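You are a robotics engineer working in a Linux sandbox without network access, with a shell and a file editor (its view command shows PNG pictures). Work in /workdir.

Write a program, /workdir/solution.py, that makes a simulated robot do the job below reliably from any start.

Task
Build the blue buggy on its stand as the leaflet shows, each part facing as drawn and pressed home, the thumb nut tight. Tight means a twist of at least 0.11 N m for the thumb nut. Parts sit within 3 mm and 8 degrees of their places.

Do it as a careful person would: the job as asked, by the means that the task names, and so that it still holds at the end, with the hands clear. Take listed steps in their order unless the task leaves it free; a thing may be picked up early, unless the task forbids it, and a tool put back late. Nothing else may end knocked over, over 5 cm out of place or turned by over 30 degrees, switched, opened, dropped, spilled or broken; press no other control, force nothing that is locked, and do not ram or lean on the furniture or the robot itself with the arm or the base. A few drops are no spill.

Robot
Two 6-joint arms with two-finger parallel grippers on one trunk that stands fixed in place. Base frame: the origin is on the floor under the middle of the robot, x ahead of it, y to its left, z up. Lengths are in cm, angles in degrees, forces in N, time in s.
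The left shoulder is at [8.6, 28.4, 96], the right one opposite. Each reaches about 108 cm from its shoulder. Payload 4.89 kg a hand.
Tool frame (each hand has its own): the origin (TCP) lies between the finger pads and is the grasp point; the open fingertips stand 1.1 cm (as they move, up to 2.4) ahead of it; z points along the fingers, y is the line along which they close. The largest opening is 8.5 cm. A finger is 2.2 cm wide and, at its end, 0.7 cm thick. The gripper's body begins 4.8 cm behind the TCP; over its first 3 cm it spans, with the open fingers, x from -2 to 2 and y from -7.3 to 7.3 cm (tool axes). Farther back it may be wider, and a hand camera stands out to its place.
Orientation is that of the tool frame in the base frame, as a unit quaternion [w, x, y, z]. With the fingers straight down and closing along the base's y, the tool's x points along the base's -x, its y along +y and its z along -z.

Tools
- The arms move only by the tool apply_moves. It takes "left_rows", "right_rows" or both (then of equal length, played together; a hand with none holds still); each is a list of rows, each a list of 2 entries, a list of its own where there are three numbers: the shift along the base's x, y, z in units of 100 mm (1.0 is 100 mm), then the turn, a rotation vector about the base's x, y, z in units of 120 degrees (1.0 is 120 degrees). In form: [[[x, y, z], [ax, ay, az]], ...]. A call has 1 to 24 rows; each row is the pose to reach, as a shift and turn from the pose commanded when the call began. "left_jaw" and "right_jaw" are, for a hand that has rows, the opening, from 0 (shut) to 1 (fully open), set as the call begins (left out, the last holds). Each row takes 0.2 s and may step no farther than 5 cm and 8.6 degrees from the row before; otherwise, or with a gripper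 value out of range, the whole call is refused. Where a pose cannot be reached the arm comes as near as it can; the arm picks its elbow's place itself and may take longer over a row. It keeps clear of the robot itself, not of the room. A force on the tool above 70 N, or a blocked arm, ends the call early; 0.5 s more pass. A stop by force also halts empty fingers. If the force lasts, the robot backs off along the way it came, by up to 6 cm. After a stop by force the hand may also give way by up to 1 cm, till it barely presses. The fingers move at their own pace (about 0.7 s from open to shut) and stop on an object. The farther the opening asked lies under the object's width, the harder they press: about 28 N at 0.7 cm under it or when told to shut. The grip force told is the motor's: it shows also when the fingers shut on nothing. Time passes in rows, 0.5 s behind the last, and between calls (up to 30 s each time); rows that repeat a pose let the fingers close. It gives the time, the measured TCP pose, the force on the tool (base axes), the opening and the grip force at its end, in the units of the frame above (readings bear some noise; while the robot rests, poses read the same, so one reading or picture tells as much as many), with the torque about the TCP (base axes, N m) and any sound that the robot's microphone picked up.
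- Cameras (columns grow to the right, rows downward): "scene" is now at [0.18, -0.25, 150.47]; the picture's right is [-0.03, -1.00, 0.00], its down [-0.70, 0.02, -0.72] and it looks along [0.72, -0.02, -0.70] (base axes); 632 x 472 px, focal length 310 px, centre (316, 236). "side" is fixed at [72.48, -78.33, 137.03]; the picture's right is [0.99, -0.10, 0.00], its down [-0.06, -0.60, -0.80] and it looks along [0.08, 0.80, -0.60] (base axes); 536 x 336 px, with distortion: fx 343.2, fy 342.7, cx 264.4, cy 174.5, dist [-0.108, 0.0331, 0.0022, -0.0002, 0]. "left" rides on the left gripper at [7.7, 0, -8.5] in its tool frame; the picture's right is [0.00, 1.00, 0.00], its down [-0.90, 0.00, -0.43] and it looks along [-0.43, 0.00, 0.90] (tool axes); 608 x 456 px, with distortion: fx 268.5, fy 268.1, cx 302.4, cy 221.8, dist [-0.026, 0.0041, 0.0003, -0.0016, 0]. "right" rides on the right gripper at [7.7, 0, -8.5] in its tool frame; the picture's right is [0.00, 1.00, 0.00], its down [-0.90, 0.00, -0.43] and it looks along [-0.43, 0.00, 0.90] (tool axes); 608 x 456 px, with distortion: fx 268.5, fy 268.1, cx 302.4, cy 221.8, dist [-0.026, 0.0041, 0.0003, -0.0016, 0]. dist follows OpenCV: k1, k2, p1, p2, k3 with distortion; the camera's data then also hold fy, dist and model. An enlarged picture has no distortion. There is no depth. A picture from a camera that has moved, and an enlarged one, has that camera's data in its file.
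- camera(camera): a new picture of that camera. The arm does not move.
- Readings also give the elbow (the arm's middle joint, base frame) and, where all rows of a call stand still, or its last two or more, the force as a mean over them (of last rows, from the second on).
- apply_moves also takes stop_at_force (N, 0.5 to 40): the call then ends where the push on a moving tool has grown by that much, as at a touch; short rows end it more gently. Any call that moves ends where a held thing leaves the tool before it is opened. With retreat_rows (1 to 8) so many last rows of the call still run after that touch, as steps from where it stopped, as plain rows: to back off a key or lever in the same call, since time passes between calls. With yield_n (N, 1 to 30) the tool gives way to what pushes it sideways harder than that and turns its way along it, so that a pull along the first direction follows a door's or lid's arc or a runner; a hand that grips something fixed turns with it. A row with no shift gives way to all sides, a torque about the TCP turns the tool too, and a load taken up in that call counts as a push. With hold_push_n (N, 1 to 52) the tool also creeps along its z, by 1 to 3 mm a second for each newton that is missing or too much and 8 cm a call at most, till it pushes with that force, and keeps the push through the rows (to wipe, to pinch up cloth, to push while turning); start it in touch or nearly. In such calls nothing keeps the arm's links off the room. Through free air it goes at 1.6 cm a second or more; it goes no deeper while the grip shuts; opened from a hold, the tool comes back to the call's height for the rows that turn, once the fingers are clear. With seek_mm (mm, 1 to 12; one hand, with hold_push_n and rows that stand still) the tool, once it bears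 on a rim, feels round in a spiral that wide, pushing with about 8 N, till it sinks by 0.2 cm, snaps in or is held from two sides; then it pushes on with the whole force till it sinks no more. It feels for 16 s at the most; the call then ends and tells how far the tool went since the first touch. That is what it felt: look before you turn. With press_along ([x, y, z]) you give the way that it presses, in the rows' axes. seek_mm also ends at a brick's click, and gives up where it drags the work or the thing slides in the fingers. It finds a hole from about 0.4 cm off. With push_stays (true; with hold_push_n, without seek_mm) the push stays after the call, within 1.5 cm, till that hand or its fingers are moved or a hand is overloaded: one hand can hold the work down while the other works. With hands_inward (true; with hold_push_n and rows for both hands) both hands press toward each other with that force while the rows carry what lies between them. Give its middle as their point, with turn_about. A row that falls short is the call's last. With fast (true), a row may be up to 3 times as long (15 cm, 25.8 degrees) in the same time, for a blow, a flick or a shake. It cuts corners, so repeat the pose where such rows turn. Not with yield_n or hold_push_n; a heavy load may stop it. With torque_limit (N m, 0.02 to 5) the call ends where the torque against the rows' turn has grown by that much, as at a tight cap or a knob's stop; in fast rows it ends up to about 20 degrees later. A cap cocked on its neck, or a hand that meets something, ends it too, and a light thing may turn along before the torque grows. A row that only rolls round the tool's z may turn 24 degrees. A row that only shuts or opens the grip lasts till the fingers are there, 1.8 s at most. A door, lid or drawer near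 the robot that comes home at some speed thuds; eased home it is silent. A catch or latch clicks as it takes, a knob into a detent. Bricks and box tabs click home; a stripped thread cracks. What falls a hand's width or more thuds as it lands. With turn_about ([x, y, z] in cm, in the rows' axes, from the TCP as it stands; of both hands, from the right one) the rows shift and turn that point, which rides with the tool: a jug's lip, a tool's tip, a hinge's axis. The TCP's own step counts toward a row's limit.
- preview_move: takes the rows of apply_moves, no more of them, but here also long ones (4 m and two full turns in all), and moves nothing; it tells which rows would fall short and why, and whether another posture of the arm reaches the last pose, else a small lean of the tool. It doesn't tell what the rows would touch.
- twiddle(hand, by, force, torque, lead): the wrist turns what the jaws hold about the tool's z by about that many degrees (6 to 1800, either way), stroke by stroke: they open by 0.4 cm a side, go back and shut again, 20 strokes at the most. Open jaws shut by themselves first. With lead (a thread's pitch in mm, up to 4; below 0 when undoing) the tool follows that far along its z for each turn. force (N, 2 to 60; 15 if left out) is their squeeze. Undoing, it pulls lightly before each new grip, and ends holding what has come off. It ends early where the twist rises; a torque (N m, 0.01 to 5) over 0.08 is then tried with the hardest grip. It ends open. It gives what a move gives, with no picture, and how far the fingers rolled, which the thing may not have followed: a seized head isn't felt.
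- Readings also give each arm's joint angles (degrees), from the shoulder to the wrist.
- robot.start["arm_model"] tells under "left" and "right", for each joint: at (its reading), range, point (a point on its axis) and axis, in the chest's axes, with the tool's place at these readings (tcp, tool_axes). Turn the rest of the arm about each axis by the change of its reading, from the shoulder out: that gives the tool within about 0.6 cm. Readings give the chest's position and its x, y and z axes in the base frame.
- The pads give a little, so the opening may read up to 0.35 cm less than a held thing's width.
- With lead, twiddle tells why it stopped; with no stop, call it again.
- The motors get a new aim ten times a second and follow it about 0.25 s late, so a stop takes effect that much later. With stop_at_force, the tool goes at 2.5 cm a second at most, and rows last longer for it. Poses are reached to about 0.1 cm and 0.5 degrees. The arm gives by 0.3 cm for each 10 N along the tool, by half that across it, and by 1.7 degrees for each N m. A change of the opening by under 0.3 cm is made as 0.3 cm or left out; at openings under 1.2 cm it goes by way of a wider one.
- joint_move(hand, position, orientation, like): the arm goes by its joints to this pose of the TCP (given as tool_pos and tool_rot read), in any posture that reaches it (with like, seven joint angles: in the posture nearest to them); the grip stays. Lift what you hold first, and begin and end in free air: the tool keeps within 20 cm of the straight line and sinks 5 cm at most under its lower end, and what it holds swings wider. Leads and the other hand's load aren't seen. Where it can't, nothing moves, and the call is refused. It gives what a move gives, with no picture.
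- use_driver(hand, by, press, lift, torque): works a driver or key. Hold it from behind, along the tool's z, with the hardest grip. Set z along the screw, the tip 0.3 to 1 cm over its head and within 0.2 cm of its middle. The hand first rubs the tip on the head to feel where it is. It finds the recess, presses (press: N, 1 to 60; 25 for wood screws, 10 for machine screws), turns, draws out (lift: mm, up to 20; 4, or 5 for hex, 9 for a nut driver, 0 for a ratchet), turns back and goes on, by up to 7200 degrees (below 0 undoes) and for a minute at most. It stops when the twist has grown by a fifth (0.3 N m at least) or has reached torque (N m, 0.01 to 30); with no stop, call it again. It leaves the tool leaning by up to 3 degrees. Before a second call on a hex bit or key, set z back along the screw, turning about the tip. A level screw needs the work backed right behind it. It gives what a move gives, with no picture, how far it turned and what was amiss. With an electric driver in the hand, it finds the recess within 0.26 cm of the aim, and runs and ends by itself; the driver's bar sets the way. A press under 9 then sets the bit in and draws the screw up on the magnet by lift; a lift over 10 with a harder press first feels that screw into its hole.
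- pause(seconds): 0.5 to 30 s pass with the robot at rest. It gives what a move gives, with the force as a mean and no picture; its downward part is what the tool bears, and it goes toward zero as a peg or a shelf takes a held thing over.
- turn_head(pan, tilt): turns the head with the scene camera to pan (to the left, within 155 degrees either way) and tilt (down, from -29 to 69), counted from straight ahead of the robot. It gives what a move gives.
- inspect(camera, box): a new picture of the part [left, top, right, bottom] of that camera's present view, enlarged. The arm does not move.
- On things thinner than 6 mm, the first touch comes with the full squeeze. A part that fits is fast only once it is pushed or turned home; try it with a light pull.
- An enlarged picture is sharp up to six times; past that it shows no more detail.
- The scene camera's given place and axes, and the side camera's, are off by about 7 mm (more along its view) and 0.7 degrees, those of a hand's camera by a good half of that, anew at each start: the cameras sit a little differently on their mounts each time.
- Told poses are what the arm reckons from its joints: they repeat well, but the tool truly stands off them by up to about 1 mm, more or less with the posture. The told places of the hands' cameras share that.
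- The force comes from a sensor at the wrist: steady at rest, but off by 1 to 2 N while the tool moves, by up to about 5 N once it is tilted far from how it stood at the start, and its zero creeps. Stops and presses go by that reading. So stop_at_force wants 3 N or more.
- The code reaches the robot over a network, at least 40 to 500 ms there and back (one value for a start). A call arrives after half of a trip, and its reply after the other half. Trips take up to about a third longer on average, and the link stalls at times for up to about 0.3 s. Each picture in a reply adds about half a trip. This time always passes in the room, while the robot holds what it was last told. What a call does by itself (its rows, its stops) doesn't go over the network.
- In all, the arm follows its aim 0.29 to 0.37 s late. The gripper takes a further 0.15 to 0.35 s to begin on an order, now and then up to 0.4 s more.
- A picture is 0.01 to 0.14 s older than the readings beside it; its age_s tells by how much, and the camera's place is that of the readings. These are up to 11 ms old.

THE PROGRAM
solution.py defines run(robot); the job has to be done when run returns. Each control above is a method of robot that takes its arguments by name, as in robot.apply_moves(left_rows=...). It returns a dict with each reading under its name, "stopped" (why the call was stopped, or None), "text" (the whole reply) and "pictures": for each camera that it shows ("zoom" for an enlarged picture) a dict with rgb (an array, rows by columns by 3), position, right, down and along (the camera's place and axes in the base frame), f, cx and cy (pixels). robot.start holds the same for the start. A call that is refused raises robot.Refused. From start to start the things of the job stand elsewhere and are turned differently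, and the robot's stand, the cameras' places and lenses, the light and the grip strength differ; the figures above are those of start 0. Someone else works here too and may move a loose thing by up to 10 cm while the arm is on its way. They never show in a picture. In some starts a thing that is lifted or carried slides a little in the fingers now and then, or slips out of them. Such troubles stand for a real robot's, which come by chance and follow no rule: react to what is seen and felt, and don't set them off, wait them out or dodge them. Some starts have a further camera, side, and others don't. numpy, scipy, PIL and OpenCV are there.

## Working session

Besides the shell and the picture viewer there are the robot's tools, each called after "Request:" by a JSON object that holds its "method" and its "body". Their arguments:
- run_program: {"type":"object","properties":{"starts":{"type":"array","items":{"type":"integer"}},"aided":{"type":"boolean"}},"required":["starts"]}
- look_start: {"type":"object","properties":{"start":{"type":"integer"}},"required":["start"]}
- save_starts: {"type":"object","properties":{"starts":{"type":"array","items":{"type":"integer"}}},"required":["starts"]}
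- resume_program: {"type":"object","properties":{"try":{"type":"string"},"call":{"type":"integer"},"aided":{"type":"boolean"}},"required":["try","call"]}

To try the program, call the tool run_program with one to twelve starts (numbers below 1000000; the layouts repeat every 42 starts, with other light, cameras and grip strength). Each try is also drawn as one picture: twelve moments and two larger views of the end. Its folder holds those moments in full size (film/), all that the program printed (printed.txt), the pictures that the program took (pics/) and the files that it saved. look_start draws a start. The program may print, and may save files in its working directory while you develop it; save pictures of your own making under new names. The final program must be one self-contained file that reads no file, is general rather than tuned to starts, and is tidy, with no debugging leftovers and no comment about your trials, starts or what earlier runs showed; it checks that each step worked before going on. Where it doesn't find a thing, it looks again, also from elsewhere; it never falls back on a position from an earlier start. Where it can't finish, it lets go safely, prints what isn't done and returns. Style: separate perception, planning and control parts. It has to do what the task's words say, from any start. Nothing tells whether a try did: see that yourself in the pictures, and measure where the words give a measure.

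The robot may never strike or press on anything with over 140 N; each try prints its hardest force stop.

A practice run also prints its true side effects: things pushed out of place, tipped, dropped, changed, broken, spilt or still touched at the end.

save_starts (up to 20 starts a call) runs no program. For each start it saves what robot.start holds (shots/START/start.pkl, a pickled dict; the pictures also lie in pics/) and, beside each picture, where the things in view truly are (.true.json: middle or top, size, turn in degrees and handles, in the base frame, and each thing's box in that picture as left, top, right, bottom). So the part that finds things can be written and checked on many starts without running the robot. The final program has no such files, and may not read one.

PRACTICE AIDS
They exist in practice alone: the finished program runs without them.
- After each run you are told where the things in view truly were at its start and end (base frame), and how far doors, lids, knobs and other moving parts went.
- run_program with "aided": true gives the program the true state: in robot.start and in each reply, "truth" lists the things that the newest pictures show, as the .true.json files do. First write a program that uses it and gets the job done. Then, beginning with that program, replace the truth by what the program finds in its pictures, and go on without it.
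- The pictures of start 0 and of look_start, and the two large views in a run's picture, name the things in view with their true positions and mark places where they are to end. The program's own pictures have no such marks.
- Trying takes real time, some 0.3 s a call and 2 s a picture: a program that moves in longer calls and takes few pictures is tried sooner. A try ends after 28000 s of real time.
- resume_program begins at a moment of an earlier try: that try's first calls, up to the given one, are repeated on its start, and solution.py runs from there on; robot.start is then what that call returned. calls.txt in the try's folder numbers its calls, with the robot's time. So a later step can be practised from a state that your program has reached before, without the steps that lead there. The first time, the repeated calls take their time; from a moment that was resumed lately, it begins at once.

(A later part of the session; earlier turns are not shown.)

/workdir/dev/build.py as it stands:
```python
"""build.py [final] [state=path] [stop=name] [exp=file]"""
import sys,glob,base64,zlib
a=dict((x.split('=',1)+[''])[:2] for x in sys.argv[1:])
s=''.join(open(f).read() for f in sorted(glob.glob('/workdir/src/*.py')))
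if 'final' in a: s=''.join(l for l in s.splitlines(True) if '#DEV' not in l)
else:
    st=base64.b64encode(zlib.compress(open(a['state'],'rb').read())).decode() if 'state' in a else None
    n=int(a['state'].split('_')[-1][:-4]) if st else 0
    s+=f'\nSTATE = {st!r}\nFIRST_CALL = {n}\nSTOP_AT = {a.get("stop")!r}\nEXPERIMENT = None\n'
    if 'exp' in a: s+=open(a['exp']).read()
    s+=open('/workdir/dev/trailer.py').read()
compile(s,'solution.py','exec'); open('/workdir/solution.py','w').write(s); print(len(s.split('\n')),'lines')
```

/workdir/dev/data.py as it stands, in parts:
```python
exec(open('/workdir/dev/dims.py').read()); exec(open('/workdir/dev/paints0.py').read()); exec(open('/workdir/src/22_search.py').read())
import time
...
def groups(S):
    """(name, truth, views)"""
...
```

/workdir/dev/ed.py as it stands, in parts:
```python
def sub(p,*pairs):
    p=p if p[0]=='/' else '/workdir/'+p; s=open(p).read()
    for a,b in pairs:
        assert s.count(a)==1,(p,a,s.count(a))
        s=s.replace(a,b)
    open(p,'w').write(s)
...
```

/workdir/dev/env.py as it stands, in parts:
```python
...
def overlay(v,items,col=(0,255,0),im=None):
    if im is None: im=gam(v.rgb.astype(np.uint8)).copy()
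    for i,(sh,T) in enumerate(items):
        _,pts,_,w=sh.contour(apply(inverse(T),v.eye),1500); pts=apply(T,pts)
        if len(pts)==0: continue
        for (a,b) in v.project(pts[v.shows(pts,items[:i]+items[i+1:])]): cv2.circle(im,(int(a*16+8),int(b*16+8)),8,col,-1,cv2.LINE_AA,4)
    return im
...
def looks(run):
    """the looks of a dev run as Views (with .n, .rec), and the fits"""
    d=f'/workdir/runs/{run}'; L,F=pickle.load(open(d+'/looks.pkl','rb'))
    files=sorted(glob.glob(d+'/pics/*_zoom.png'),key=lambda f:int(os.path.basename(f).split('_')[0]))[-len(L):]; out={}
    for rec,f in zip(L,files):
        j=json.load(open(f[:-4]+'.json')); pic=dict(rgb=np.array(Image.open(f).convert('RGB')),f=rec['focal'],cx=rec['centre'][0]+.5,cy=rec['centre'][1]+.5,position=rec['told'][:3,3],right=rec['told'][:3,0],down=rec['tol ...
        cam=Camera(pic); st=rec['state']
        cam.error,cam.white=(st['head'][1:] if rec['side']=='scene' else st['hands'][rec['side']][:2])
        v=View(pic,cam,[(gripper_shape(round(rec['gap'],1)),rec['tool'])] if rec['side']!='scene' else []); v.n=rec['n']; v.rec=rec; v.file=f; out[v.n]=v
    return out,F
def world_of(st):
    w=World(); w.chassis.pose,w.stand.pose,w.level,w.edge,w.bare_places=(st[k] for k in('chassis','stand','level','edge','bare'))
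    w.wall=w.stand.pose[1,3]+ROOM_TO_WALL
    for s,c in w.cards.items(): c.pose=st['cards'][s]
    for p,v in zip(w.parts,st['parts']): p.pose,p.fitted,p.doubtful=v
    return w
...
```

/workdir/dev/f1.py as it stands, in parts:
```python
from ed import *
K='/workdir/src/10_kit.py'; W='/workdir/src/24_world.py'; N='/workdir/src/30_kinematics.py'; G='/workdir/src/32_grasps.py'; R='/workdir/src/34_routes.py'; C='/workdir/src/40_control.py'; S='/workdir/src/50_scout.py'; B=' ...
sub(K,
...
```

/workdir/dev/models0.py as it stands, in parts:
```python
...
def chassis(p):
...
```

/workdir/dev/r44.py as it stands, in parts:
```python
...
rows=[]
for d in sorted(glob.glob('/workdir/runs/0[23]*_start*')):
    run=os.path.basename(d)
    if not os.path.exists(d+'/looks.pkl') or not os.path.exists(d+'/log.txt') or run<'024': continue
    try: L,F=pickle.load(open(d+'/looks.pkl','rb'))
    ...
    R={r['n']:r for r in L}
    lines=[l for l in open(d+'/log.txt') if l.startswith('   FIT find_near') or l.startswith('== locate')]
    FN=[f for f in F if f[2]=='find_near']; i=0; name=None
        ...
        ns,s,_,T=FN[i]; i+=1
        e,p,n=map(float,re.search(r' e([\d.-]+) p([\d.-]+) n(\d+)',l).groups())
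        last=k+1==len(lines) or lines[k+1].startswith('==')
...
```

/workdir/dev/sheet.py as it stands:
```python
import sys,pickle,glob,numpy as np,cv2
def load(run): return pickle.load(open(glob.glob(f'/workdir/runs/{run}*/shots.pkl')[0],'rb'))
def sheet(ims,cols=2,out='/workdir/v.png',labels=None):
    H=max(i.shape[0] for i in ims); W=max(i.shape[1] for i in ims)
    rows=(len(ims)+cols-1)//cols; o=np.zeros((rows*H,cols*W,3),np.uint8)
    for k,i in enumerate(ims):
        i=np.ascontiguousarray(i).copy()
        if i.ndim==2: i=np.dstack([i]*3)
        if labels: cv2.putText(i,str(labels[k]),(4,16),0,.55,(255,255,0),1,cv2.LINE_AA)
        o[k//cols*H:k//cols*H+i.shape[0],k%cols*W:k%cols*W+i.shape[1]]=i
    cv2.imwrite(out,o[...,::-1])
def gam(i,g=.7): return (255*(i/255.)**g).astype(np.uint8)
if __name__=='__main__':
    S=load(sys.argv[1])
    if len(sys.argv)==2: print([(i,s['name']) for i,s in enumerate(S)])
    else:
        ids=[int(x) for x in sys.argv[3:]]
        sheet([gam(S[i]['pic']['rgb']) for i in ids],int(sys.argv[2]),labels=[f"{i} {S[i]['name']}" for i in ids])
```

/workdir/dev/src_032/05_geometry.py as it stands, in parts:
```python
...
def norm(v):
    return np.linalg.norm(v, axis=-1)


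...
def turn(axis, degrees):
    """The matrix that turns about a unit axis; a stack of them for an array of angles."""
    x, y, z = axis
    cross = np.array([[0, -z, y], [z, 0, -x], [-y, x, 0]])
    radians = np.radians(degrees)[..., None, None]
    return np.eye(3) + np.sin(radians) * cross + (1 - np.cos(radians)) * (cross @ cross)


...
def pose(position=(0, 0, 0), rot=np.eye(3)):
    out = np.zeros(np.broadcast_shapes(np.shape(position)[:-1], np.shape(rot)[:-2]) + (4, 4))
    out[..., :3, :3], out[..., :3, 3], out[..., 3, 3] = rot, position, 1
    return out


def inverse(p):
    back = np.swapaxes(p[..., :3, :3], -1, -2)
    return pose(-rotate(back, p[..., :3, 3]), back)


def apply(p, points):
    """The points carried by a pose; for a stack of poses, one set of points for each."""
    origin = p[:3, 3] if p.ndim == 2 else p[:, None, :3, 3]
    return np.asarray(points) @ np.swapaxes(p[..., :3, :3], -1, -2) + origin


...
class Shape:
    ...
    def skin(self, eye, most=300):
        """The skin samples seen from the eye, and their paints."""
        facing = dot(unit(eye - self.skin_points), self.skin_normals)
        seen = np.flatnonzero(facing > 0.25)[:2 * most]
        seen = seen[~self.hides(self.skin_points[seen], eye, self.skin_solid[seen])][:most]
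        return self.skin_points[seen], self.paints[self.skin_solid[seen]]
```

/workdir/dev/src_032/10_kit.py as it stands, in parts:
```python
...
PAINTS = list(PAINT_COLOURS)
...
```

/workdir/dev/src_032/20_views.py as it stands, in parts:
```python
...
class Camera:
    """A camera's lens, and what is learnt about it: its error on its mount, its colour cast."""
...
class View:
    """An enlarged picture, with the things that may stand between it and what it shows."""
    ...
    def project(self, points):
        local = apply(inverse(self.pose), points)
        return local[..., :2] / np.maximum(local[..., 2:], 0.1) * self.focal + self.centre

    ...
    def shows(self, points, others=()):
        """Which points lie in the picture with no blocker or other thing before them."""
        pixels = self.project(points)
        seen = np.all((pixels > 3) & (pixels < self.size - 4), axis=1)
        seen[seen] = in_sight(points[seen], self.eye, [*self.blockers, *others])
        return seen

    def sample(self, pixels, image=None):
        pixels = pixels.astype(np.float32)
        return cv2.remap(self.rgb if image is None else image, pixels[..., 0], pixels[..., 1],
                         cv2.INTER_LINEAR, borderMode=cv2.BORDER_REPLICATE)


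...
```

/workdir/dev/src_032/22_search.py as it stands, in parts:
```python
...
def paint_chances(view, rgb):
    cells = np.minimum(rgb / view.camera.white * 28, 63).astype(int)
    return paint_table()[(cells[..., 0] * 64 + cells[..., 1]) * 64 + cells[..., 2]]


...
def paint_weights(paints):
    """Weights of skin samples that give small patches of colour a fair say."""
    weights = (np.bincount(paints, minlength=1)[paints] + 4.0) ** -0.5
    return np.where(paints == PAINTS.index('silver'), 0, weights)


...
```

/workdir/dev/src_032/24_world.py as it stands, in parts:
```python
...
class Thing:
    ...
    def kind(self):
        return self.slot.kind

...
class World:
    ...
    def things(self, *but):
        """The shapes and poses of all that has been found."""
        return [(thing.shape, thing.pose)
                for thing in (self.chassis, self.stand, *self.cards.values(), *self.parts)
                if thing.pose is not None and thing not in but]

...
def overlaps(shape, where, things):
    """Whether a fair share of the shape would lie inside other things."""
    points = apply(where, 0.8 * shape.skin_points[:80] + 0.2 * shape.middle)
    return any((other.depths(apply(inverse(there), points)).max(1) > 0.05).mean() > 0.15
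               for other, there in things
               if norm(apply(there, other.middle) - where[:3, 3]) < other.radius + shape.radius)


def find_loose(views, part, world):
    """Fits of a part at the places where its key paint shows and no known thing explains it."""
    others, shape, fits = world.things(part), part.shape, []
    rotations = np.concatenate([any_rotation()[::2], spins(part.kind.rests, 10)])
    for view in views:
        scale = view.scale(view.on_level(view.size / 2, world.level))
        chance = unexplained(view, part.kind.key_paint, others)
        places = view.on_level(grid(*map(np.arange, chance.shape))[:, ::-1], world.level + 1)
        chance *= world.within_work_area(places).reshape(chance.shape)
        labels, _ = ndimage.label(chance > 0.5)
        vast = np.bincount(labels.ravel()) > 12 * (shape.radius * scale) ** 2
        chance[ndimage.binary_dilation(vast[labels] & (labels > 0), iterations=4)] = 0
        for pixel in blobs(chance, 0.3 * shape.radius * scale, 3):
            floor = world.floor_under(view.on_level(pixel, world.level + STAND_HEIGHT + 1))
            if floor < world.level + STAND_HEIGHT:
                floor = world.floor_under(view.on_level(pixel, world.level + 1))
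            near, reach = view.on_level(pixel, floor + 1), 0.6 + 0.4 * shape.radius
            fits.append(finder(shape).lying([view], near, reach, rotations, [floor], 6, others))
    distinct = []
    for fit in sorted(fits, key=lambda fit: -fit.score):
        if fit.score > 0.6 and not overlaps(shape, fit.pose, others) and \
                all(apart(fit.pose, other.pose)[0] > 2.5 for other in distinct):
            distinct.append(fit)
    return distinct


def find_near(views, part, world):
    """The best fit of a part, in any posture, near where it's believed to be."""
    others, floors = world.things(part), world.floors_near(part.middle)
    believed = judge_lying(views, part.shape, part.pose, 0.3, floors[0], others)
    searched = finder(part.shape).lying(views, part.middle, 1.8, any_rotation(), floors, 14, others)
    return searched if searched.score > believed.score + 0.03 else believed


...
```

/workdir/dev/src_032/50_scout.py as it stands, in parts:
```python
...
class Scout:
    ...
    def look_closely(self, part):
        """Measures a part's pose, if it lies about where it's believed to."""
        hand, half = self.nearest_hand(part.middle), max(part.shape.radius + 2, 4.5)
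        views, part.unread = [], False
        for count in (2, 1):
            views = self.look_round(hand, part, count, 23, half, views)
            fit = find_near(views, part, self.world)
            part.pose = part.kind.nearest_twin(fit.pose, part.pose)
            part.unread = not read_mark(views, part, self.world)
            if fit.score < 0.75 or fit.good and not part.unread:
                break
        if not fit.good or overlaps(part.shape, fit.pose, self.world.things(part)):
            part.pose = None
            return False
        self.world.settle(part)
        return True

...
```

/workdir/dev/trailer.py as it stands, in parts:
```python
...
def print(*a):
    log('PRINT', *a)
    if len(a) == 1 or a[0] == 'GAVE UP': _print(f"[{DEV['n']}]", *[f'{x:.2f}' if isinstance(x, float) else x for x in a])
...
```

```bash
cd /workdir/dev; sed -n 1,200p ../src/22_search.py; cat > r45.py <<'E'
from env import *
V,F=looks('033_start40')
st=V[59].rec['state']; w=world_of(st); part=w.parts[6]
d='/workdir/runs/032_start40/pics'; fs=sorted(glob.glob(d+'/*_zoom.png'),key=lambda f:int(os.path.basename(f).split('_')[0]))
views=[]
for f in fs[26:28]:
    j=json.load(open(f[:-4]+'.json')); pic=dict(rgb=np.array(Image.open(f).convert('RGB')),**{k:j[k] for k in('f','cx','cy','position','right','down','along')})
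    cam=Camera(pic); cam.error,cam.white=st['hands']['right'][:2]
    views.append(View(pic,cam,[]))
a,b=views
A=np.array([a.pose[:3,2],-b.pose[:3,2]]).T; t=np.linalg.lstsq(A,b.eye-a.eye,rcond=None)[0]; mid=a.eye+t[0]*a.pose[:3,2]; print(mid,w.chassis.pose[:3,3],w.level)
rng=np.random.default_rng(0); ims=[]
for k in range(8):
    part.pose=pose(mid+rng.normal(0,.3,3),turn(Z,45*k))
    fit=find_near(views,part,w)
    print(f'{fit.edges:.2f} {fit.paint:.2f} {fit.seen} {fit.sunk:.2f}',fit.good,overlaps(part.shape,fit.pose,w.things(part)),apply(fit.pose,part.shape.middle),fit.pose[2,:3])
    if k<4: ims.append(overlay(a,[(part.shape,fit.pose)]))
sheet(ims,2)
E
python3 r45.py
```

```text
def colour_features(rgb):
    """Two chroma coordinates and the log of the brightness, for table-balanced colours."""
    red, green, blue = np.moveaxis(rgb, -1, 0)
    total = red + green + blue + 0.25
    return np.stack([(red - green) / total, (red + green - 2 * blue) / (2 * total),
                     np.log(total / 3.25)], -1)


@lru_cache(None)
def paint_table():
    """For a grid of balanced colours, the chance of each paint."""
    levels = (np.arange(64) + 0.5) / 28
    features = colour_features(np.stack(np.meshgrid(levels, levels, levels, indexing='ij'), -1))
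    odds = []
    for name in PAINTS:
        hue, chroma, light, *spreads = PAINT_COLOURS[name]
        local = (features @ turn(Z, hue) - [chroma, 0, light]) / spreads
        odds.append((1 + (local ** 2).sum(-1) / 8) ** -5.5 / np.prod(spreads))
    odds = np.stack(odds, -1).reshape(-1, len(PAINTS))
    return (odds / (odds.sum(1, keepdims=True) + 0.05)).astype(np.float32)


def paint_chances(view, rgb):
    cells = np.minimum(rgb / view.camera.white * 28, 63).astype(int)
    return paint_table()[(cells[..., 0] * 64 + cells[..., 1]) * 64 + cells[..., 2]]


def learn_white(views):
    """Takes the bare table's colour in some pictures of one camera as its white."""
    colours = np.concatenate([v.rgb[::3, ::3].reshape(-1, 3) for v in views])
    grey = colours[np.ptp(colours, axis=1) < 0.25 * colours.max(1)]
    grey = grey[grey.mean(1) > 0.65 * np.percentile(grey.mean(1), 80)]
    views[0].camera.white = np.median(grey, axis=0)


def paint_weights(paints):
    """Weights of skin samples that give small patches of colour a fair say."""
    weights = (np.bincount(paints, minlength=1)[paints] + 4.0) ** -0.5
    return np.where(paints == PAINTS.index('silver'), 0, weights)


def paint_match(views, shape, where, others=()):
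    """How well the colours in the pictures agree with the shape at this pose."""
    total, weight = 0.0, 1.0
    for view in views:
        points, paints = shape.skin(apply(inverse(where), view.eye))
        points = apply(where, points)
        seen = view.shows(points, others)
        if seen.any():
            colours = view.sample(view.project(points[seen])[None])[0]
            weights = paint_weights(paints[seen])
            total += weights @ paint_chances(view, colours)[np.arange(seen.sum()), paints[seen]]
            weight += weights.sum()
    return total / weight


def judge(views, shape, where, spread=0.2, prior=None, others=(), most=400):
    """Refines a pose, and scores its colours as well."""
    fit = refine(views, shape, where, spread, prior, others, most)
    fit.paint = paint_match(views, shape, fit.pose, others)
    return fit


def judge_lying(views, shape, where, spread, floor, others, most=400):
    """Judges a pose, and notes how much deeper it is in the floor than the views account for."""
    fit = judge(views, shape, where, spread, None, others, most)
    fit.sunk = max(floor - apply(fit.pose, shape.outline)[:, 2].min() - 0.5 / len(views), 0)
    return fit


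class Finder:
    """Searches pictures for one shape over many rotations, by sliding point templates."""

    EDGE_POINTS, SKIN_POINTS, HALO_POINTS, BINS = 60, 36, 14, 8
    SIGHTS = sphere_points(320)

    def __init__(self, shape, cell):
        self.shape, self.cell = shape, cell
        self.main_paint = np.bincount(shape.paints[shape.skin_solid]).argmax()
        self.templates = {}

    def _template(self, sight):
        """Edge, skin and halo points as seen along one sight line, with normals and paints."""
        if sight not in self.templates:
            shape, chance = self.shape, np.random.default_rng(sight)
            eye = shape.middle + self.SIGHTS[sight] * max(30, 4 * shape.radius)
            _, edges, normals, weights = shape.contour(eye, 300)
            halo = edges + 2 * self.cell * normals
            halo = halo[~shape.hides(2 * halo - eye, eye)]
            skin, paints = shape.skin(eye)
            picks = [chance.choice(len(w), n, len(w) < 2 * n, w / w.sum()) for w, n in (
                (weights ** 2, self.EDGE_POINTS), (paint_weights(paints) + 1e-6, self.SKIN_POINTS),
                (np.ones(len(halo)), self.HALO_POINTS))]
            points = np.concatenate([edges[picks[0]], skin[picks[1]], halo[picks[2]]])
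            self.templates[sight] = points - shape.middle, normals[picks[0]], paints[picks[1]]
        return self.templates[sight]

    def _responses(self, view, centre, axes, half):
        """Maps of edge direction and of paint, on a grid square to the line of sight."""
        fine = int(np.clip(self.cell * view.scale(centre) / 1.5, 1, 4))
        size = 2 * half + 1
        ticks = ((np.arange(size * fine) + 0.5) / fine - size / 2) * self.cell
        grid = centre + ticks[None, :, None] * axes[0] + ticks[:, None, None] * axes[1]
        blur = max(0.7, 0.4 * self.cell * view.scale(centre) / fine)
        rgb = view.sample(view.project(grid), cv2.GaussianBlur(view.rgb, (0, 0), blur))
        level = cv2.blur(rgb.mean(2), (5, 5)) + 40
        dx, dy = (cv2.Sobel(rgb, cv2.CV_32F, *d) / 8 for d in ((1, 0), (0, 1)))
        xx, yy, xy = ((p * q).sum(2) for p, q in ((dx, dx), (dy, dy), (dx, dy)))
        contrast = np.maximum(np.sqrt(xx + yy) - 1.2, 0) / level
        strength, direction = contrast / (contrast + 0.04), 0.5 * np.arctan2(2 * xy, xx - yy)
        maps = [strength * np.cos(direction - k * np.pi / self.BINS) ** 8 for k in range(self.BINS)]
        chances = paint_chances(view, rgb)
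        maps += [*np.moveaxis(chances, -1, 0), 1 - chances[..., self.main_paint]]
        maps = np.array(maps).reshape(-1, size, fine, size, fine)
        maps = np.concatenate([maps[:self.BINS].max((2, 4)), maps[self.BINS:].mean((2, 4))])
        return (100 * maps + 150 * ndimage.maximum_filter(maps, (1, 3, 3))).astype(np.uint8)

    def _slide(self, view, centre, rotations, shifts):
        """The score of each rotation at each shift across the line of sight."""
        toward, distance = unit(view.eye - centre), norm(view.eye - centre)
        across = unit(np.cross(toward, view.pose[:3, 1]))
        axes = np.array([across, np.cross(toward, across), toward])
        reach = int(1.15 * self.shape.radius / self.cell) + 4
        windows = sliding_window_view(self._responses(view, centre, axes, reach + shifts),
                                      (2 * shifts + 1,) * 2, axis=(1, 2))
        nearest = (toward @ rotations @ self.SIGHTS.T).argmax(1)
        sights, which = np.unique(nearest, return_inverse=True)
        points, normals, paints = (np.array(t)[which] for t in zip(*map(self._template, sights)))
        onto = (axes @ rotations).transpose(0, 2, 1)
        points, normals = points @ onto, normals @ onto
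        cells = np.rint(points[..., :2] / (1 - points[..., 2:] / distance) / self.cell).astype(int)
        cells = np.clip(cells + reach, 0, 2 * reach)
        bins = np.rint(np.arctan2(normals[..., 1], normals[..., 0]) / np.pi * self.BINS).astype(int)
        halo = np.full((len(rotations), self.HALO_POINTS), self.BINS + len(PAINTS))
        channels = np.concatenate([bins % self.BINS, self.BINS + paints, halo], axis=1)
        scores = np.zeros((len(rotations), 2 * shifts + 1, 2 * shifts + 1), np.uint16)
        for k in range(channels.shape[1]):
            scores += windows[channels[:, k], cells[:, k, 1], cells[:, k, 0]]
        return scores, axes

    def guesses(self, views, centre, reach, rotations, places, count):
        """The best distinct poses; places gives, for a rotation, where the middle may lie."""
        shifts = int((reach + 0.5) / self.cell) + 1
        slid = [self._slide(view, centre, rotations, shifts) for view in views]
        found = []
        for k in np.argsort(-sum(s.max((1, 2)).astype(int) for s, _ in slid))[:400]:
            middles = places(rotations[k])
            total = np.zeros(len(middles))
            for view, (scores, axes) in zip(views, slid):
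                local = (middles - centre) @ axes.T
                cells = local[:, :2] / (1 - local[:, 2:] / norm(view.eye - centre)) / self.cell
                cells = np.rint(cells).astype(int) + shifts
                inside = np.all((cells >= 0) & (cells <= 2 * shifts), axis=1)
                total[inside] += scores[k, cells[inside, 1], cells[inside, 0]]
            origin = middles[total.argmax()] - rotations[k] @ self.shape.middle
            found.append((total.max(), pose(origin, rotations[k])))
        chosen = []
        for _, where in sorted(found, key=lambda f: -f[0]):
            if all(np.sum(where[:3, :3] * c[:3, :3]) < 2.88 or
                   norm(where[:3, 3] - c[:3, 3]) > 4 * self.cell for c in chosen):
                chosen.append(where)
                if len(chosen) == count:
                    break
        return chosen

    def lying(self, views, centre, reach, rotations, floors, count=14, others=()):
        """The best fit with its middle near the centre and its foot on one of the floors."""
        ticks = np.arange(-reach, reach + 1e-6, self.cell)
        feet = grid(ticks + centre[0], ticks + centre[1], floors)
        outline = self.shape.outline - self.shape.middle
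        guesses = self.guesses(views, centre, reach, rotations,
                               lambda rot: feet - Z * (outline @ rot[2]).min(), count)
        fits = [judge_lying(views, self.shape, where, 2 * self.cell, min(floors), others, 160)
                for where in guesses]
        fits.sort(key=lambda fit: -fit.score)
        return max((judge_lying(views, self.shape, fit.pose, 0.2, min(floors), others)
                    for fit in fits[:3]), key=lambda fit: fit.score)


def spins(ups, step):
    """The rotations that turn one of these directions of a part upward, at every heading."""
    return np.concatenate([turn(Z, np.arange(0, 360, step)) @ shortest_turn(up, Z) for up in ups])


@lru_cache(None)
def finder(shape):
    return Finder(shape, 0.2 if shape.radius < 8 else 0.4)


@lru_cache(None)
def any_rotation():
    return np.concatenate([spins(sphere_points(90), 15), spins([X, -X, Y, -Y, Z, -Z], 10)])
[79.03 -4.96 76.61] [78.22  0.07 78.73] 74.03012240329424
0.50 0.60 467 0.00 True False [78.56 -4.93 78.23] [ 0.1  -0.85 -0.51]
0.47 0.58 563 0.00 True False [78.57 -5.02 78.38] [ 0.02 -0.86 -0.51]
0.45 0.58 527 0.00 True False [78.55 -5.02 78.39] [ 0.01 -0.86 -0.51]
0.34 0.54 607 0.00 False False [80.08 -5.07 78.34] [-0.84 -0.39 -0.37]
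0.46 0.61 539 0.00 True False [78.9  -5.02 78.39] [-0.01 -0.86 -0.51]
0.48 0.47 522 0.00 True False [79.9  -5.02 78.36] [ 0.7  -0.51 -0.5 ]
0.47 0.59 580 0.00 True False [78.74 -5.01 78.38] [-0.01 -0.86 -0.51]
0.52 0.55 525 0.00 True False [80.55 -4.93 78.2 ] [-0.86  0.02 -0.5 ]
```

View /workdir/v.png

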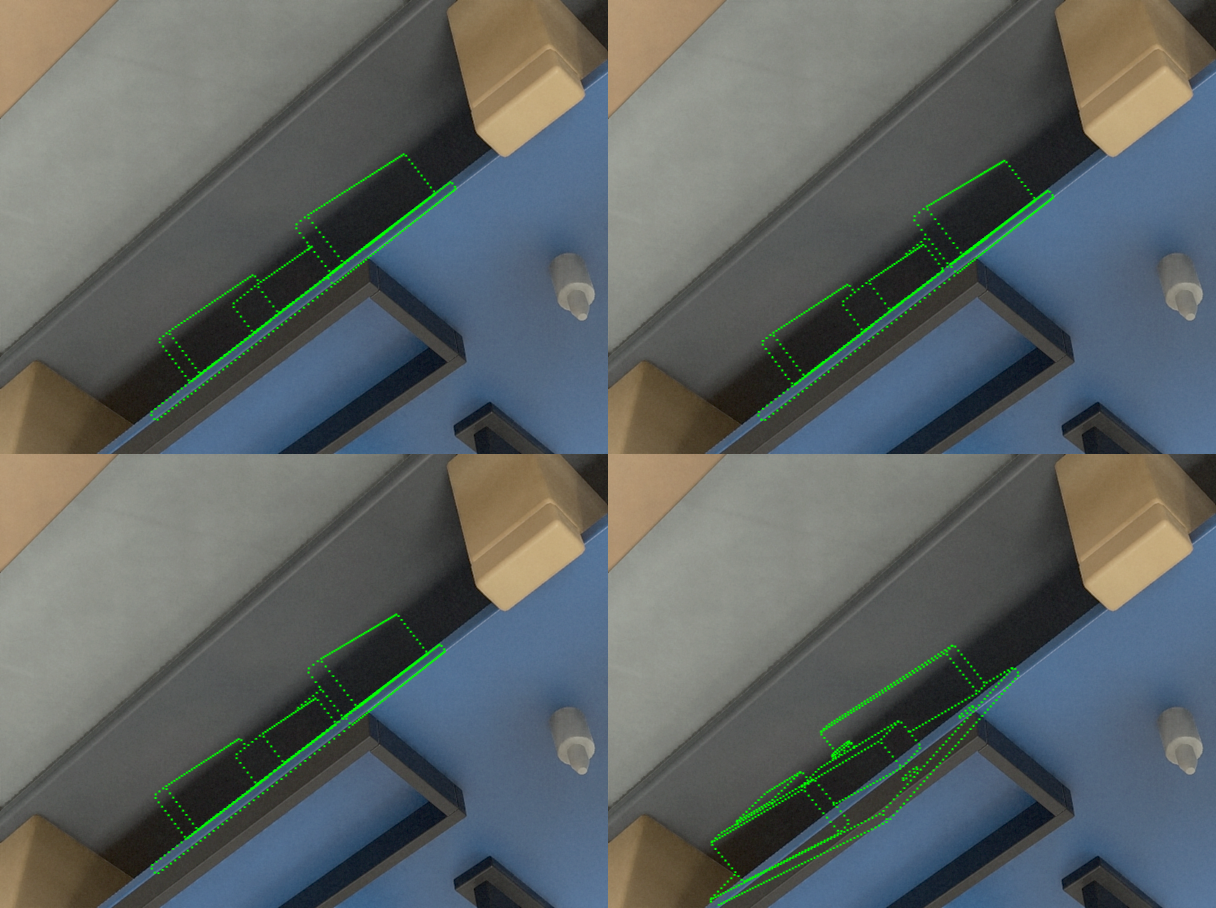

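```bash
cd /workdir/dev; cat > r46.py <<'E'
from env import *
import re
def key(views,shape,paint,where,others):
    total=n=0.0; k=PAINTS.index(paint)
    for view in views:
        pts,paints=shape.skin(apply(inverse(where),view.eye)); pts=apply(where,pts[paints==k])
        if len(pts)==0: continue
        pts=pts[view.shows(pts,others)]
        if len(pts): total+=paint_chances(view,view.sample(view.project(pts)[None])[0])[:,k].sum(); n+=len(pts)
    return total,n
rows=[]
runs=[os.path.basename(d) for d in sorted(glob.glob('/workdir/runs/0[23]*_start*')) if os.path.exists(d+'/looks.pkl') and os.path.exists(d+'/log.txt') and os.path.basename(d)>='024']
for run in runs[int(sys.argv[1])::2]:
    d='/workdir/runs/'+run
    try: V,F=looks(run)
    except Exception: continue
    lines=[l for l in open(d+'/log.txt') if l.startswith('   FIT find_near') or l.startswith('== locate')]
    FN=[f for f in F if f[2]=='find_near']; i=0; name=None
    for k,l in enumerate(lines):
        if l.startswith('=='): name=l[10:].strip(); continue
        ns,s,_,T=FN[i]; i+=1
        e,p,n=map(float,re.search(r' e([\d.-]+) p([\d.-]+) n(\d+)',l).groups())
        last=k+1==len(lines) or lines[k+1].startswith('==')
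        if not ns or ns[-1] not in V: continue
        if not(e>.42 and p>.3 and e+p>.95 or e>.52 and p>.15 and n>400): continue
        w=world_of(V[ns[-1]].rec['state']); part=next(q for q in w.parts if q.slot.name==name); shape=part.shape
        rows.append((run,name,ns,e,p,n,last,*key([V[x] for x in ns],shape,part.kind.key_paint,T,w.things(part)),apply(T,shape.middle)))
pickle.dump(rows,open(f'key{sys.argv[1]}.pkl','wb'))
E
time (python3 r46.py 0 & python3 r46.py 1; wait)
python3 - <<'E'
import pickle,numpy as np
np.set_printoptions(precision=1,suppress=True)
rows=pickle.load(open('key0.pkl','rb'))+pickle.load(open('key1.pkl','rb')); print(len(rows))
rows.sort(key=lambda r:r[7])
for r in rows[:25]: print(*[f'{x:.2f}' if isinstance(x,(float,np.floating)) else x for x in r])
print()
rows.sort(key=lambda r:r[7]/(r[8]+3))
for r in rows[:12]: print(*[f'{x:.2f}' if isinstance(x,(float,np.floating)) else x for x in r])
E
```

```text
1718
028_start234 distance sensor [684, 687] 0.56 0.18 508.00 True 0.01 36.00 [73.2 -0.2 81. ]
028_start230 right motor [155, 158] 0.49 0.79 77.00 False 13.23 19.00 [ 84.  -20.5  77.7]
028_start230 distance sensor [61, 64] 0.64 0.63 700.00 False 53.71 64.00 [78.5  9.5 76.7]
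027_start222 left wheel [55, 58] 0.67 0.80 782.00 True 63.76 100.00 [86.8 16.1 77.3]
024_start20 distance sensor [61, 64] 0.75 0.70 752.00 True 64.82 74.00 [78.5  9.2 76.6]
025_start127 left wheel [56, 59] 0.70 0.82 777.00 True 70.18 99.00 [86.  15.5 77.3]
026_start134 right lamp [101, 104] 0.69 0.45 739.00 True 73.39 311.00 [68.8 -8.2 74.8]
028_start252 right motor [124, 127] 0.44 0.54 184.00 False 75.32 117.00 [ 84.8 -15.5  77.7]
024_start134 right lamp [101, 104] 0.74 0.46 739.00 True 75.85 311.00 [68.8 -8.2 74.9]
024_start143 receiver [656, 659] 0.81 0.22 735.00 True 77.23 444.00 [72.  -9.1 75.3]
031_start80 right wheel [78, 81] 0.68 0.82 779.00 True 79.35 109.00 [ 85.6 -20.9  77.5]
027_start213 distance sensor [62, 66] 0.60 0.51 740.00 True 80.97 140.00 [76.3 10.4 76.5]
031_start73 right wheel [77, 80] 0.73 0.86 774.00 True 83.28 105.00 [ 83.1 -20.9  77.4]
025_start134 right lamp [101, 104] 0.75 0.48 739.00 True 84.39 310.00 [68.8 -8.2 74.9]
028_start268 right wheel [78, 81] 0.70 0.86 771.00 True 87.04 109.00 [ 83.4 -20.7  77.4]
024_start130 right wheel [77, 80] 0.70 0.86 785.00 True 87.08 105.00 [ 86.  -20.6  77.4]
026_start172 right wheel [77, 80] 0.68 0.86 778.00 True 88.41 106.00 [ 86.  -20.5  77.3]
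028_start266 left wheel [55, 58] 0.65 0.85 782.00 True 88.43 105.00 [85.6 15.5 77.3]
027_start216 left wheel [55, 58] 0.64 0.85 784.00 True 88.44 107.00 [85.  19.8 77.4]
028_start237 left wheel [372, 375] 0.71 0.86 800.00 True 88.66 108.00 [79.7 34.2 76.7]
026_start175 right wheel [283, 286] 0.64 0.86 800.00 True 89.62 110.00 [ 73.  -18.9  77.3]
026_start189 right wheel [76, 79] 0.64 0.82 634.00 True 91.56 136.00 [ 86.  -15.5  77.4]
024_start134 right lamp [598, 601] 0.70 0.56 707.00 True 92.47 249.00 [ 77.7 -35.1  74.9]
028_start261 left wheel [56, 59] 0.66 0.84 720.00 True 93.17 110.00 [86.4 25.  77.4]
028_start268 left wheel [449, 452] 0.66 0.87 800.00 True 94.32 108.00 [79.9 29.8 76.8]

028_start234 distance sensor [684, 687] 0.56 0.18 508.00 True 0.01 36.00 [73.2 -0.2 81. ]
024_start143 receiver [656, 659] 0.81 0.22 735.00 True 77.23 444.00 [72.  -9.1 75.3]
027_start228 receiver [392, 395, 399] 0.80 0.27 1051.00 True 130.33 563.00 [ 75.  -14.9  75.9]
026_start134 right lamp [101, 104] 0.69 0.45 739.00 True 73.39 311.00 [68.8 -8.2 74.8]
024_start134 right lamp [101, 104] 0.74 0.46 739.00 True 75.85 311.00 [68.8 -8.2 74.9]
024_start143 receiver [634, 637] 0.74 0.25 791.00 False 113.17 439.00 [73.9 -9.1 75.3]
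027_start228 receiver [392, 395] 0.79 0.35 800.00 False 128.29 477.00 [ 75.  -14.9  75.9]
025_start134 right lamp [101, 104] 0.75 0.48 739.00 True 84.39 310.00 [68.8 -8.2 74.9]
024_start134 right lamp [701, 704] 0.76 0.52 710.00 True 95.32 309.00 [ 78.4 -35.5  74.9]
028_start215 left lamp [737, 739] 0.59 0.50 735.00 True 103.62 335.00 [96.4 19.2 74.8]
024_start134 right lamp [714, 717] 0.76 0.52 707.00 True 96.28 309.00 [ 78.4 -35.6  74.9]
025_start139 left lamp [68, 71] 0.73 0.51 695.00 True 99.42 309.00 [95.9 17.2 74.9]
real	1m24.952s
user	2m9.926s
sys	0m5.950s
```

```bash
cd /workdir/dev; cat ed.py | head -20; grep -n "paint_match" ../src/*.py; python3 - <<'E'
from ed import *
sub('/workdir/src/22_search.py',
('''def paint_match(views, shape, where, others=()):
    """How well the colours in the pictures agree with the shape at this pose."""
    total, weight = 0.0, 1.0
    for view in views:
''','''def paint_samples(views, shape, where, others):
    """For each view, the paints of the skin points in sight, and the chance that each is there."""
    for view in views:
'''),
('''            weights = paint_weights(paints[seen])
            total += weights @ paint_chances(view, colours)[np.arange(seen.sum()), paints[seen]]
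            weight += weights.sum()
    return total / weight
''','''            yield paints[seen], paint_chances(view, colours)[np.arange(seen.sum()), paints[seen]]


def paint_match(views, shape, where, others=()):
    """How well the colours in the pictures agree with the shape at this pose."""
    total, weight = 0.0, 1.0
    for paints, chances in paint_samples(views, shape, where, others):
        weights = paint_weights(paints)
        total, weight = total + weights @ chances, weight + weights.sum()
    return total / weight
'''))
sub('/workdir/src/24_world.py',
('''    """Whether a fair share of the shape would lie inside other things."""
    points = apply(where, 0.8 * shape.skin_points[:80] + 0.2 * shape.middle)
''','''    """Whether a fair share of the shape would lie inside other things, even if a little higher."""
    points = apply(where, 0.8 * shape.skin_points[:80] + 0.2 * shape.middle) + 0.2 * Z
'''),
('''def find_loose(views, part, world):
''','''def shows_key_paint(views, part, others):
    """Whether a part's key paint is to be seen on it; dark edges alone can be anything's."""
    key = PAINTS.index(part.kind.key_paint)
    return sum(chances[paints == key].sum()
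               for paints, chances in paint_samples(views, part.shape, part.pose, others)) > 10


def find_loose(views, part, world):
'''))
sub('/workdir/src/50_scout.py',
('''        if not fit.good or overlaps(part.shape, fit.pose, self.world.things(part)):
            part.pose = None
''','''        others = self.world.things(part)
        if not fit.good or not shows_key_paint(views, part, others) or \\
                overlaps(part.shape, part.pose, others):
            part.pose = None
'''))
E
cat >> r45.py <<'E'
print('key paint on the false fit:',shows_key_paint(views,part,w.things(part)))
for ns,s,l,T in F:
    if l=='find_near':
        w=world_of(V[ns[-1]].rec['state']); vs=[V[n] for n in ns]
        part=min((p for p in w.parts if p.slot.name.endswith(s)),key=lambda p: 99 if p.pose is None else norm(p.pose[:3,3]-T[:3,3])); part.pose=T
        print(ns,s,shows_key_paint(vs,part,w.things(part)),overlaps(part.shape,T,w.things(part)),round(paint_match(vs,part.shape,T,w.things(part)),2))
E
python3 r45.py | tail -22; grep "FIT find_near" ../runs/033_start40/log.txt | cut -c1-70
```

```text
def sub(p,*pairs):
    p=p if p[0]=='/' else '/workdir/'+p; s=open(p).read()
    for a,b in pairs:
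        assert s.count(a)==1,(p,a,s.count(a))
        s=s.replace(a,b)
    open(p,'w').write(s)
def between(p,a,b,new):
    p=p if p[0]=='/' else '/workdir/'+p; s=open(p).read(); i=s.index(a); j=s.index(b,i) if b else len(s)
    open(p,'w').write(s[:i]+new+s[j:])
K,V,F,W,N,G,R,C,S,B=(f'src/{n}.py' for n in '10_kit 20_views 22_search 24_world 30_kinematics 32_grasps 34_routes 40_control 50_scout 52_build'.split()); GEO='src/05_geometry.py'
../src/22_search.py:43:def paint_match(views, shape, where, others=()):
../src/22_search.py:61:    fit.paint = paint_match(views, shape, fit.pose, others)
0.48 0.47 522 0.00 True False [79.9  -5.02 78.36] [ 0.7  -0.51 -0.5 ]
0.47 0.59 580 0.00 True False [78.74 -5.01 78.38] [-0.01 -0.86 -0.51]
0.52 0.55 525 0.00 True False [80.55 -4.93 78.2 ] [-0.86  0.02 -0.5 ]
key paint on the false fit: True
[42, 45] clamp True False 0.63
[47, 50] motor True False 0.58
[52, 55] controller True False 0.52
[57, 59] controller True False 0.55
[61, 63] controller True False 0.33
[65, 67] controller True False 0.29
[85, 88] controller True False 0.67
[90, 93] wheel True False 0.78
[95, 98] sensor True False 0.65
[100, 103] lamp True False 0.55
[106, 109] motor True False 0.64
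[111, 114] wheel True False 0.79
[116, 119] shield True False 0.67
[121, 124] pack True False 0.84
[126, 128] receiver True False 0.79
[126, 128, 131] receiver True False 0.68
[133, 136] lamp True False 0.52
[138, 141] nut True False 0.83
   FIT find_near clamp [42, 45] e0.79 p0.63 n738 [71.53 22.11 75.87] u
   FIT find_near motor [47, 50] e0.66 p0.58 n579 [86.81 24.31 75.76] u
   FIT find_near controller [52, 55] e0.64 p0.52 n753 [79.08 23.59 76.
   FIT find_near controller [57, 59] e0.64 p0.55 n733 [79.07 23.59 76.
   FIT find_near controller [61, 63] e0.40 p0.33 n722 [108.1   36.33  
   FIT find_near controller [65, 67] e0.38 p0.29 n712 [108.2   37.19  
   FIT find_near controller [85, 88] e0.66 p0.67 n800 [78.95 23.6  76.
   FIT find_near wheel [90, 93] e0.61 p0.78 n773 [86.69 13.92 77.33] u
   FIT find_near sensor [95, 98] e0.64 p0.65 n796 [76.22 12.6  75.38] 
   FIT find_near lamp [100, 103] e0.58 p0.55 n644 [68.41  9.61 75.22] 
   FIT find_near motor [106, 109] e0.78 p0.64 n528 [ 85.81 -25.78  75.
   FIT find_near wheel [111, 114] e0.67 p0.79 n778 [ 85.89 -15.34  77.
   FIT find_near shield [116, 119] e0.64 p0.67 n800 [ 70.24 -34.37  75
   FIT find_near pack [121, 124] e0.72 p0.84 n725 [ 67.46 -18.79  75.5
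   FIT find_near receiver [126, 128] e0.78 p0.79 n800 [ 90.62 -32.72  
   FIT find_near receiver [126, 128, 131] e0.68 p0.68 n1130 [ 90.65 -3
   FIT find_near lamp [133, 136] e0.63 p0.52 n669 [ 84.18 -19.05  75.2
   FIT find_near nut [138, 141] e0.75 p0.83 n388 [ 73.22 -19.24  75.36
```

```bash
cd /workdir/dev; python3 - <<'E'
s=open('r45.py').read()
s=s[:s.index("print('key paint")]
s=s.replace("    if k<4:","    print('   key',sum(c[p==PAINTS.index('green')].sum() for p,c in paint_samples(views,part.shape,fit.pose,w.things(part))),sum((p==PAINTS.index('green')).sum() for p,c in paint_samples(views,part.shape,fit.pose,w.things(part))),sum(len(p) for p,c in paint_samples(views,part.shape,fit.pose,w.things(part))))\n    if k<4:")
s=s.replace("overlay(a,","overlay(b,")
open('r45.py','w').write(s)
E
python3 r45.py
```

```text
[79.03 -4.96 76.61] [78.22  0.07 78.73] 74.03012240329424
0.50 0.60 467 0.00 True False [78.56 -4.93 78.23] [ 0.1  -0.85 -0.51]
   key 0.37508726 47 258
0.47 0.58 563 0.00 True False [78.57 -5.02 78.38] [ 0.02 -0.86 -0.51]
   key 0.20962001 47 274
0.45 0.58 527 0.00 True False [78.55 -5.02 78.39] [ 0.01 -0.86 -0.51]
   key 0.21805257 47 277
0.34 0.54 607 0.00 False False [80.08 -5.07 78.34] [-0.84 -0.39 -0.37]
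   key 0.35200578 55 377
0.46 0.61 539 0.00 True False [78.9  -5.02 78.39] [-0.01 -0.86 -0.51]
   key 0.14526778 47 276
0.48 0.47 522 0.00 True False [79.9  -5.02 78.36] [ 0.7  -0.51 -0.5 ]
   key 0.7610932 63 256
0.47 0.59 580 0.00 True False [78.74 -5.01 78.38] [-0.01 -0.86 -0.51]
   key 0.14048654 47 276
0.52 0.55 525 0.00 True False [80.55 -4.93 78.2 ] [-0.86  0.02 -0.5 ]
   key 0.7688168 43 286
```

```bash
cd /workdir; python3 dev/build.py final; awk 'length>100' solution.py | head; diff solution.py dev/final_032.py; grep -n "DEV\|open(\|pickle\|truth" solution.py; python3 -c "
import ast,sys; ast.parse(open('solution.py').read()); import solution; print('ok')"; rm -rf __pycache__; cp solution.py dev/final_034.py; cp -r src dev/src_034
```

```text
2947 lines
955,956c955,957
< def paint_samples(views, shape, where, others):
<     """For each view, the paints of the skin points in sight, and the chance that each is there."""
---
> def paint_match(views, shape, where, others=()):
>     """How well the colours in the pictures agree with the shape at this pose."""
>     total, weight = 0.0, 1.0
963,971c964,966
<             yield paints[seen], paint_chances(view, colours)[np.arange(seen.sum()), paints[seen]]
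< 
< 
< def paint_match(views, shape, where, others=()):
<     """How well the colours in the pictures agree with the shape at this pose."""
<     total, weight = 0.0, 1.0
<     for paints, chances in paint_samples(views, shape, where, others):
<         weights = paint_weights(paints)
<         total, weight = total + weights @ chances, weight + weights.sum()
---
>             weights = paint_weights(paints[seen])
>             total += weights @ paint_chances(view, colours)[np.arange(seen.sum()), paints[seen]]
>             weight += weights.sum()
1350,1351c1345,1346
<     """Whether a fair share of the shape would lie inside other things, even if a little higher."""
<     points = apply(where, 0.8 * shape.skin_points[:80] + 0.2 * shape.middle) + 0.2 * Z
---
>     """Whether a fair share of the shape would lie inside other things."""
>     points = apply(where, 0.8 * shape.skin_points[:80] + 0.2 * shape.middle)
1357,1363d1351
< def shows_key_paint(views, part, others):
<     """Whether a part's key paint is to be seen on it; dark edges alone can be anything's."""
<     key = PAINTS.index(part.kind.key_paint)
<     return sum(chances[paints == key].sum()
<                for paints, chances in paint_samples(views, part.shape, part.pose, others)) > 10
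< 
< 
2464,2466c2452
<         others = self.world.things(part)
<         if not fit.good or not shows_key_paint(views, part, others) or \
<                 overlaps(part.shape, part.pose, others):
---
>         if not fit.good or overlaps(part.shape, fit.pose, self.world.things(part)):
ok
```

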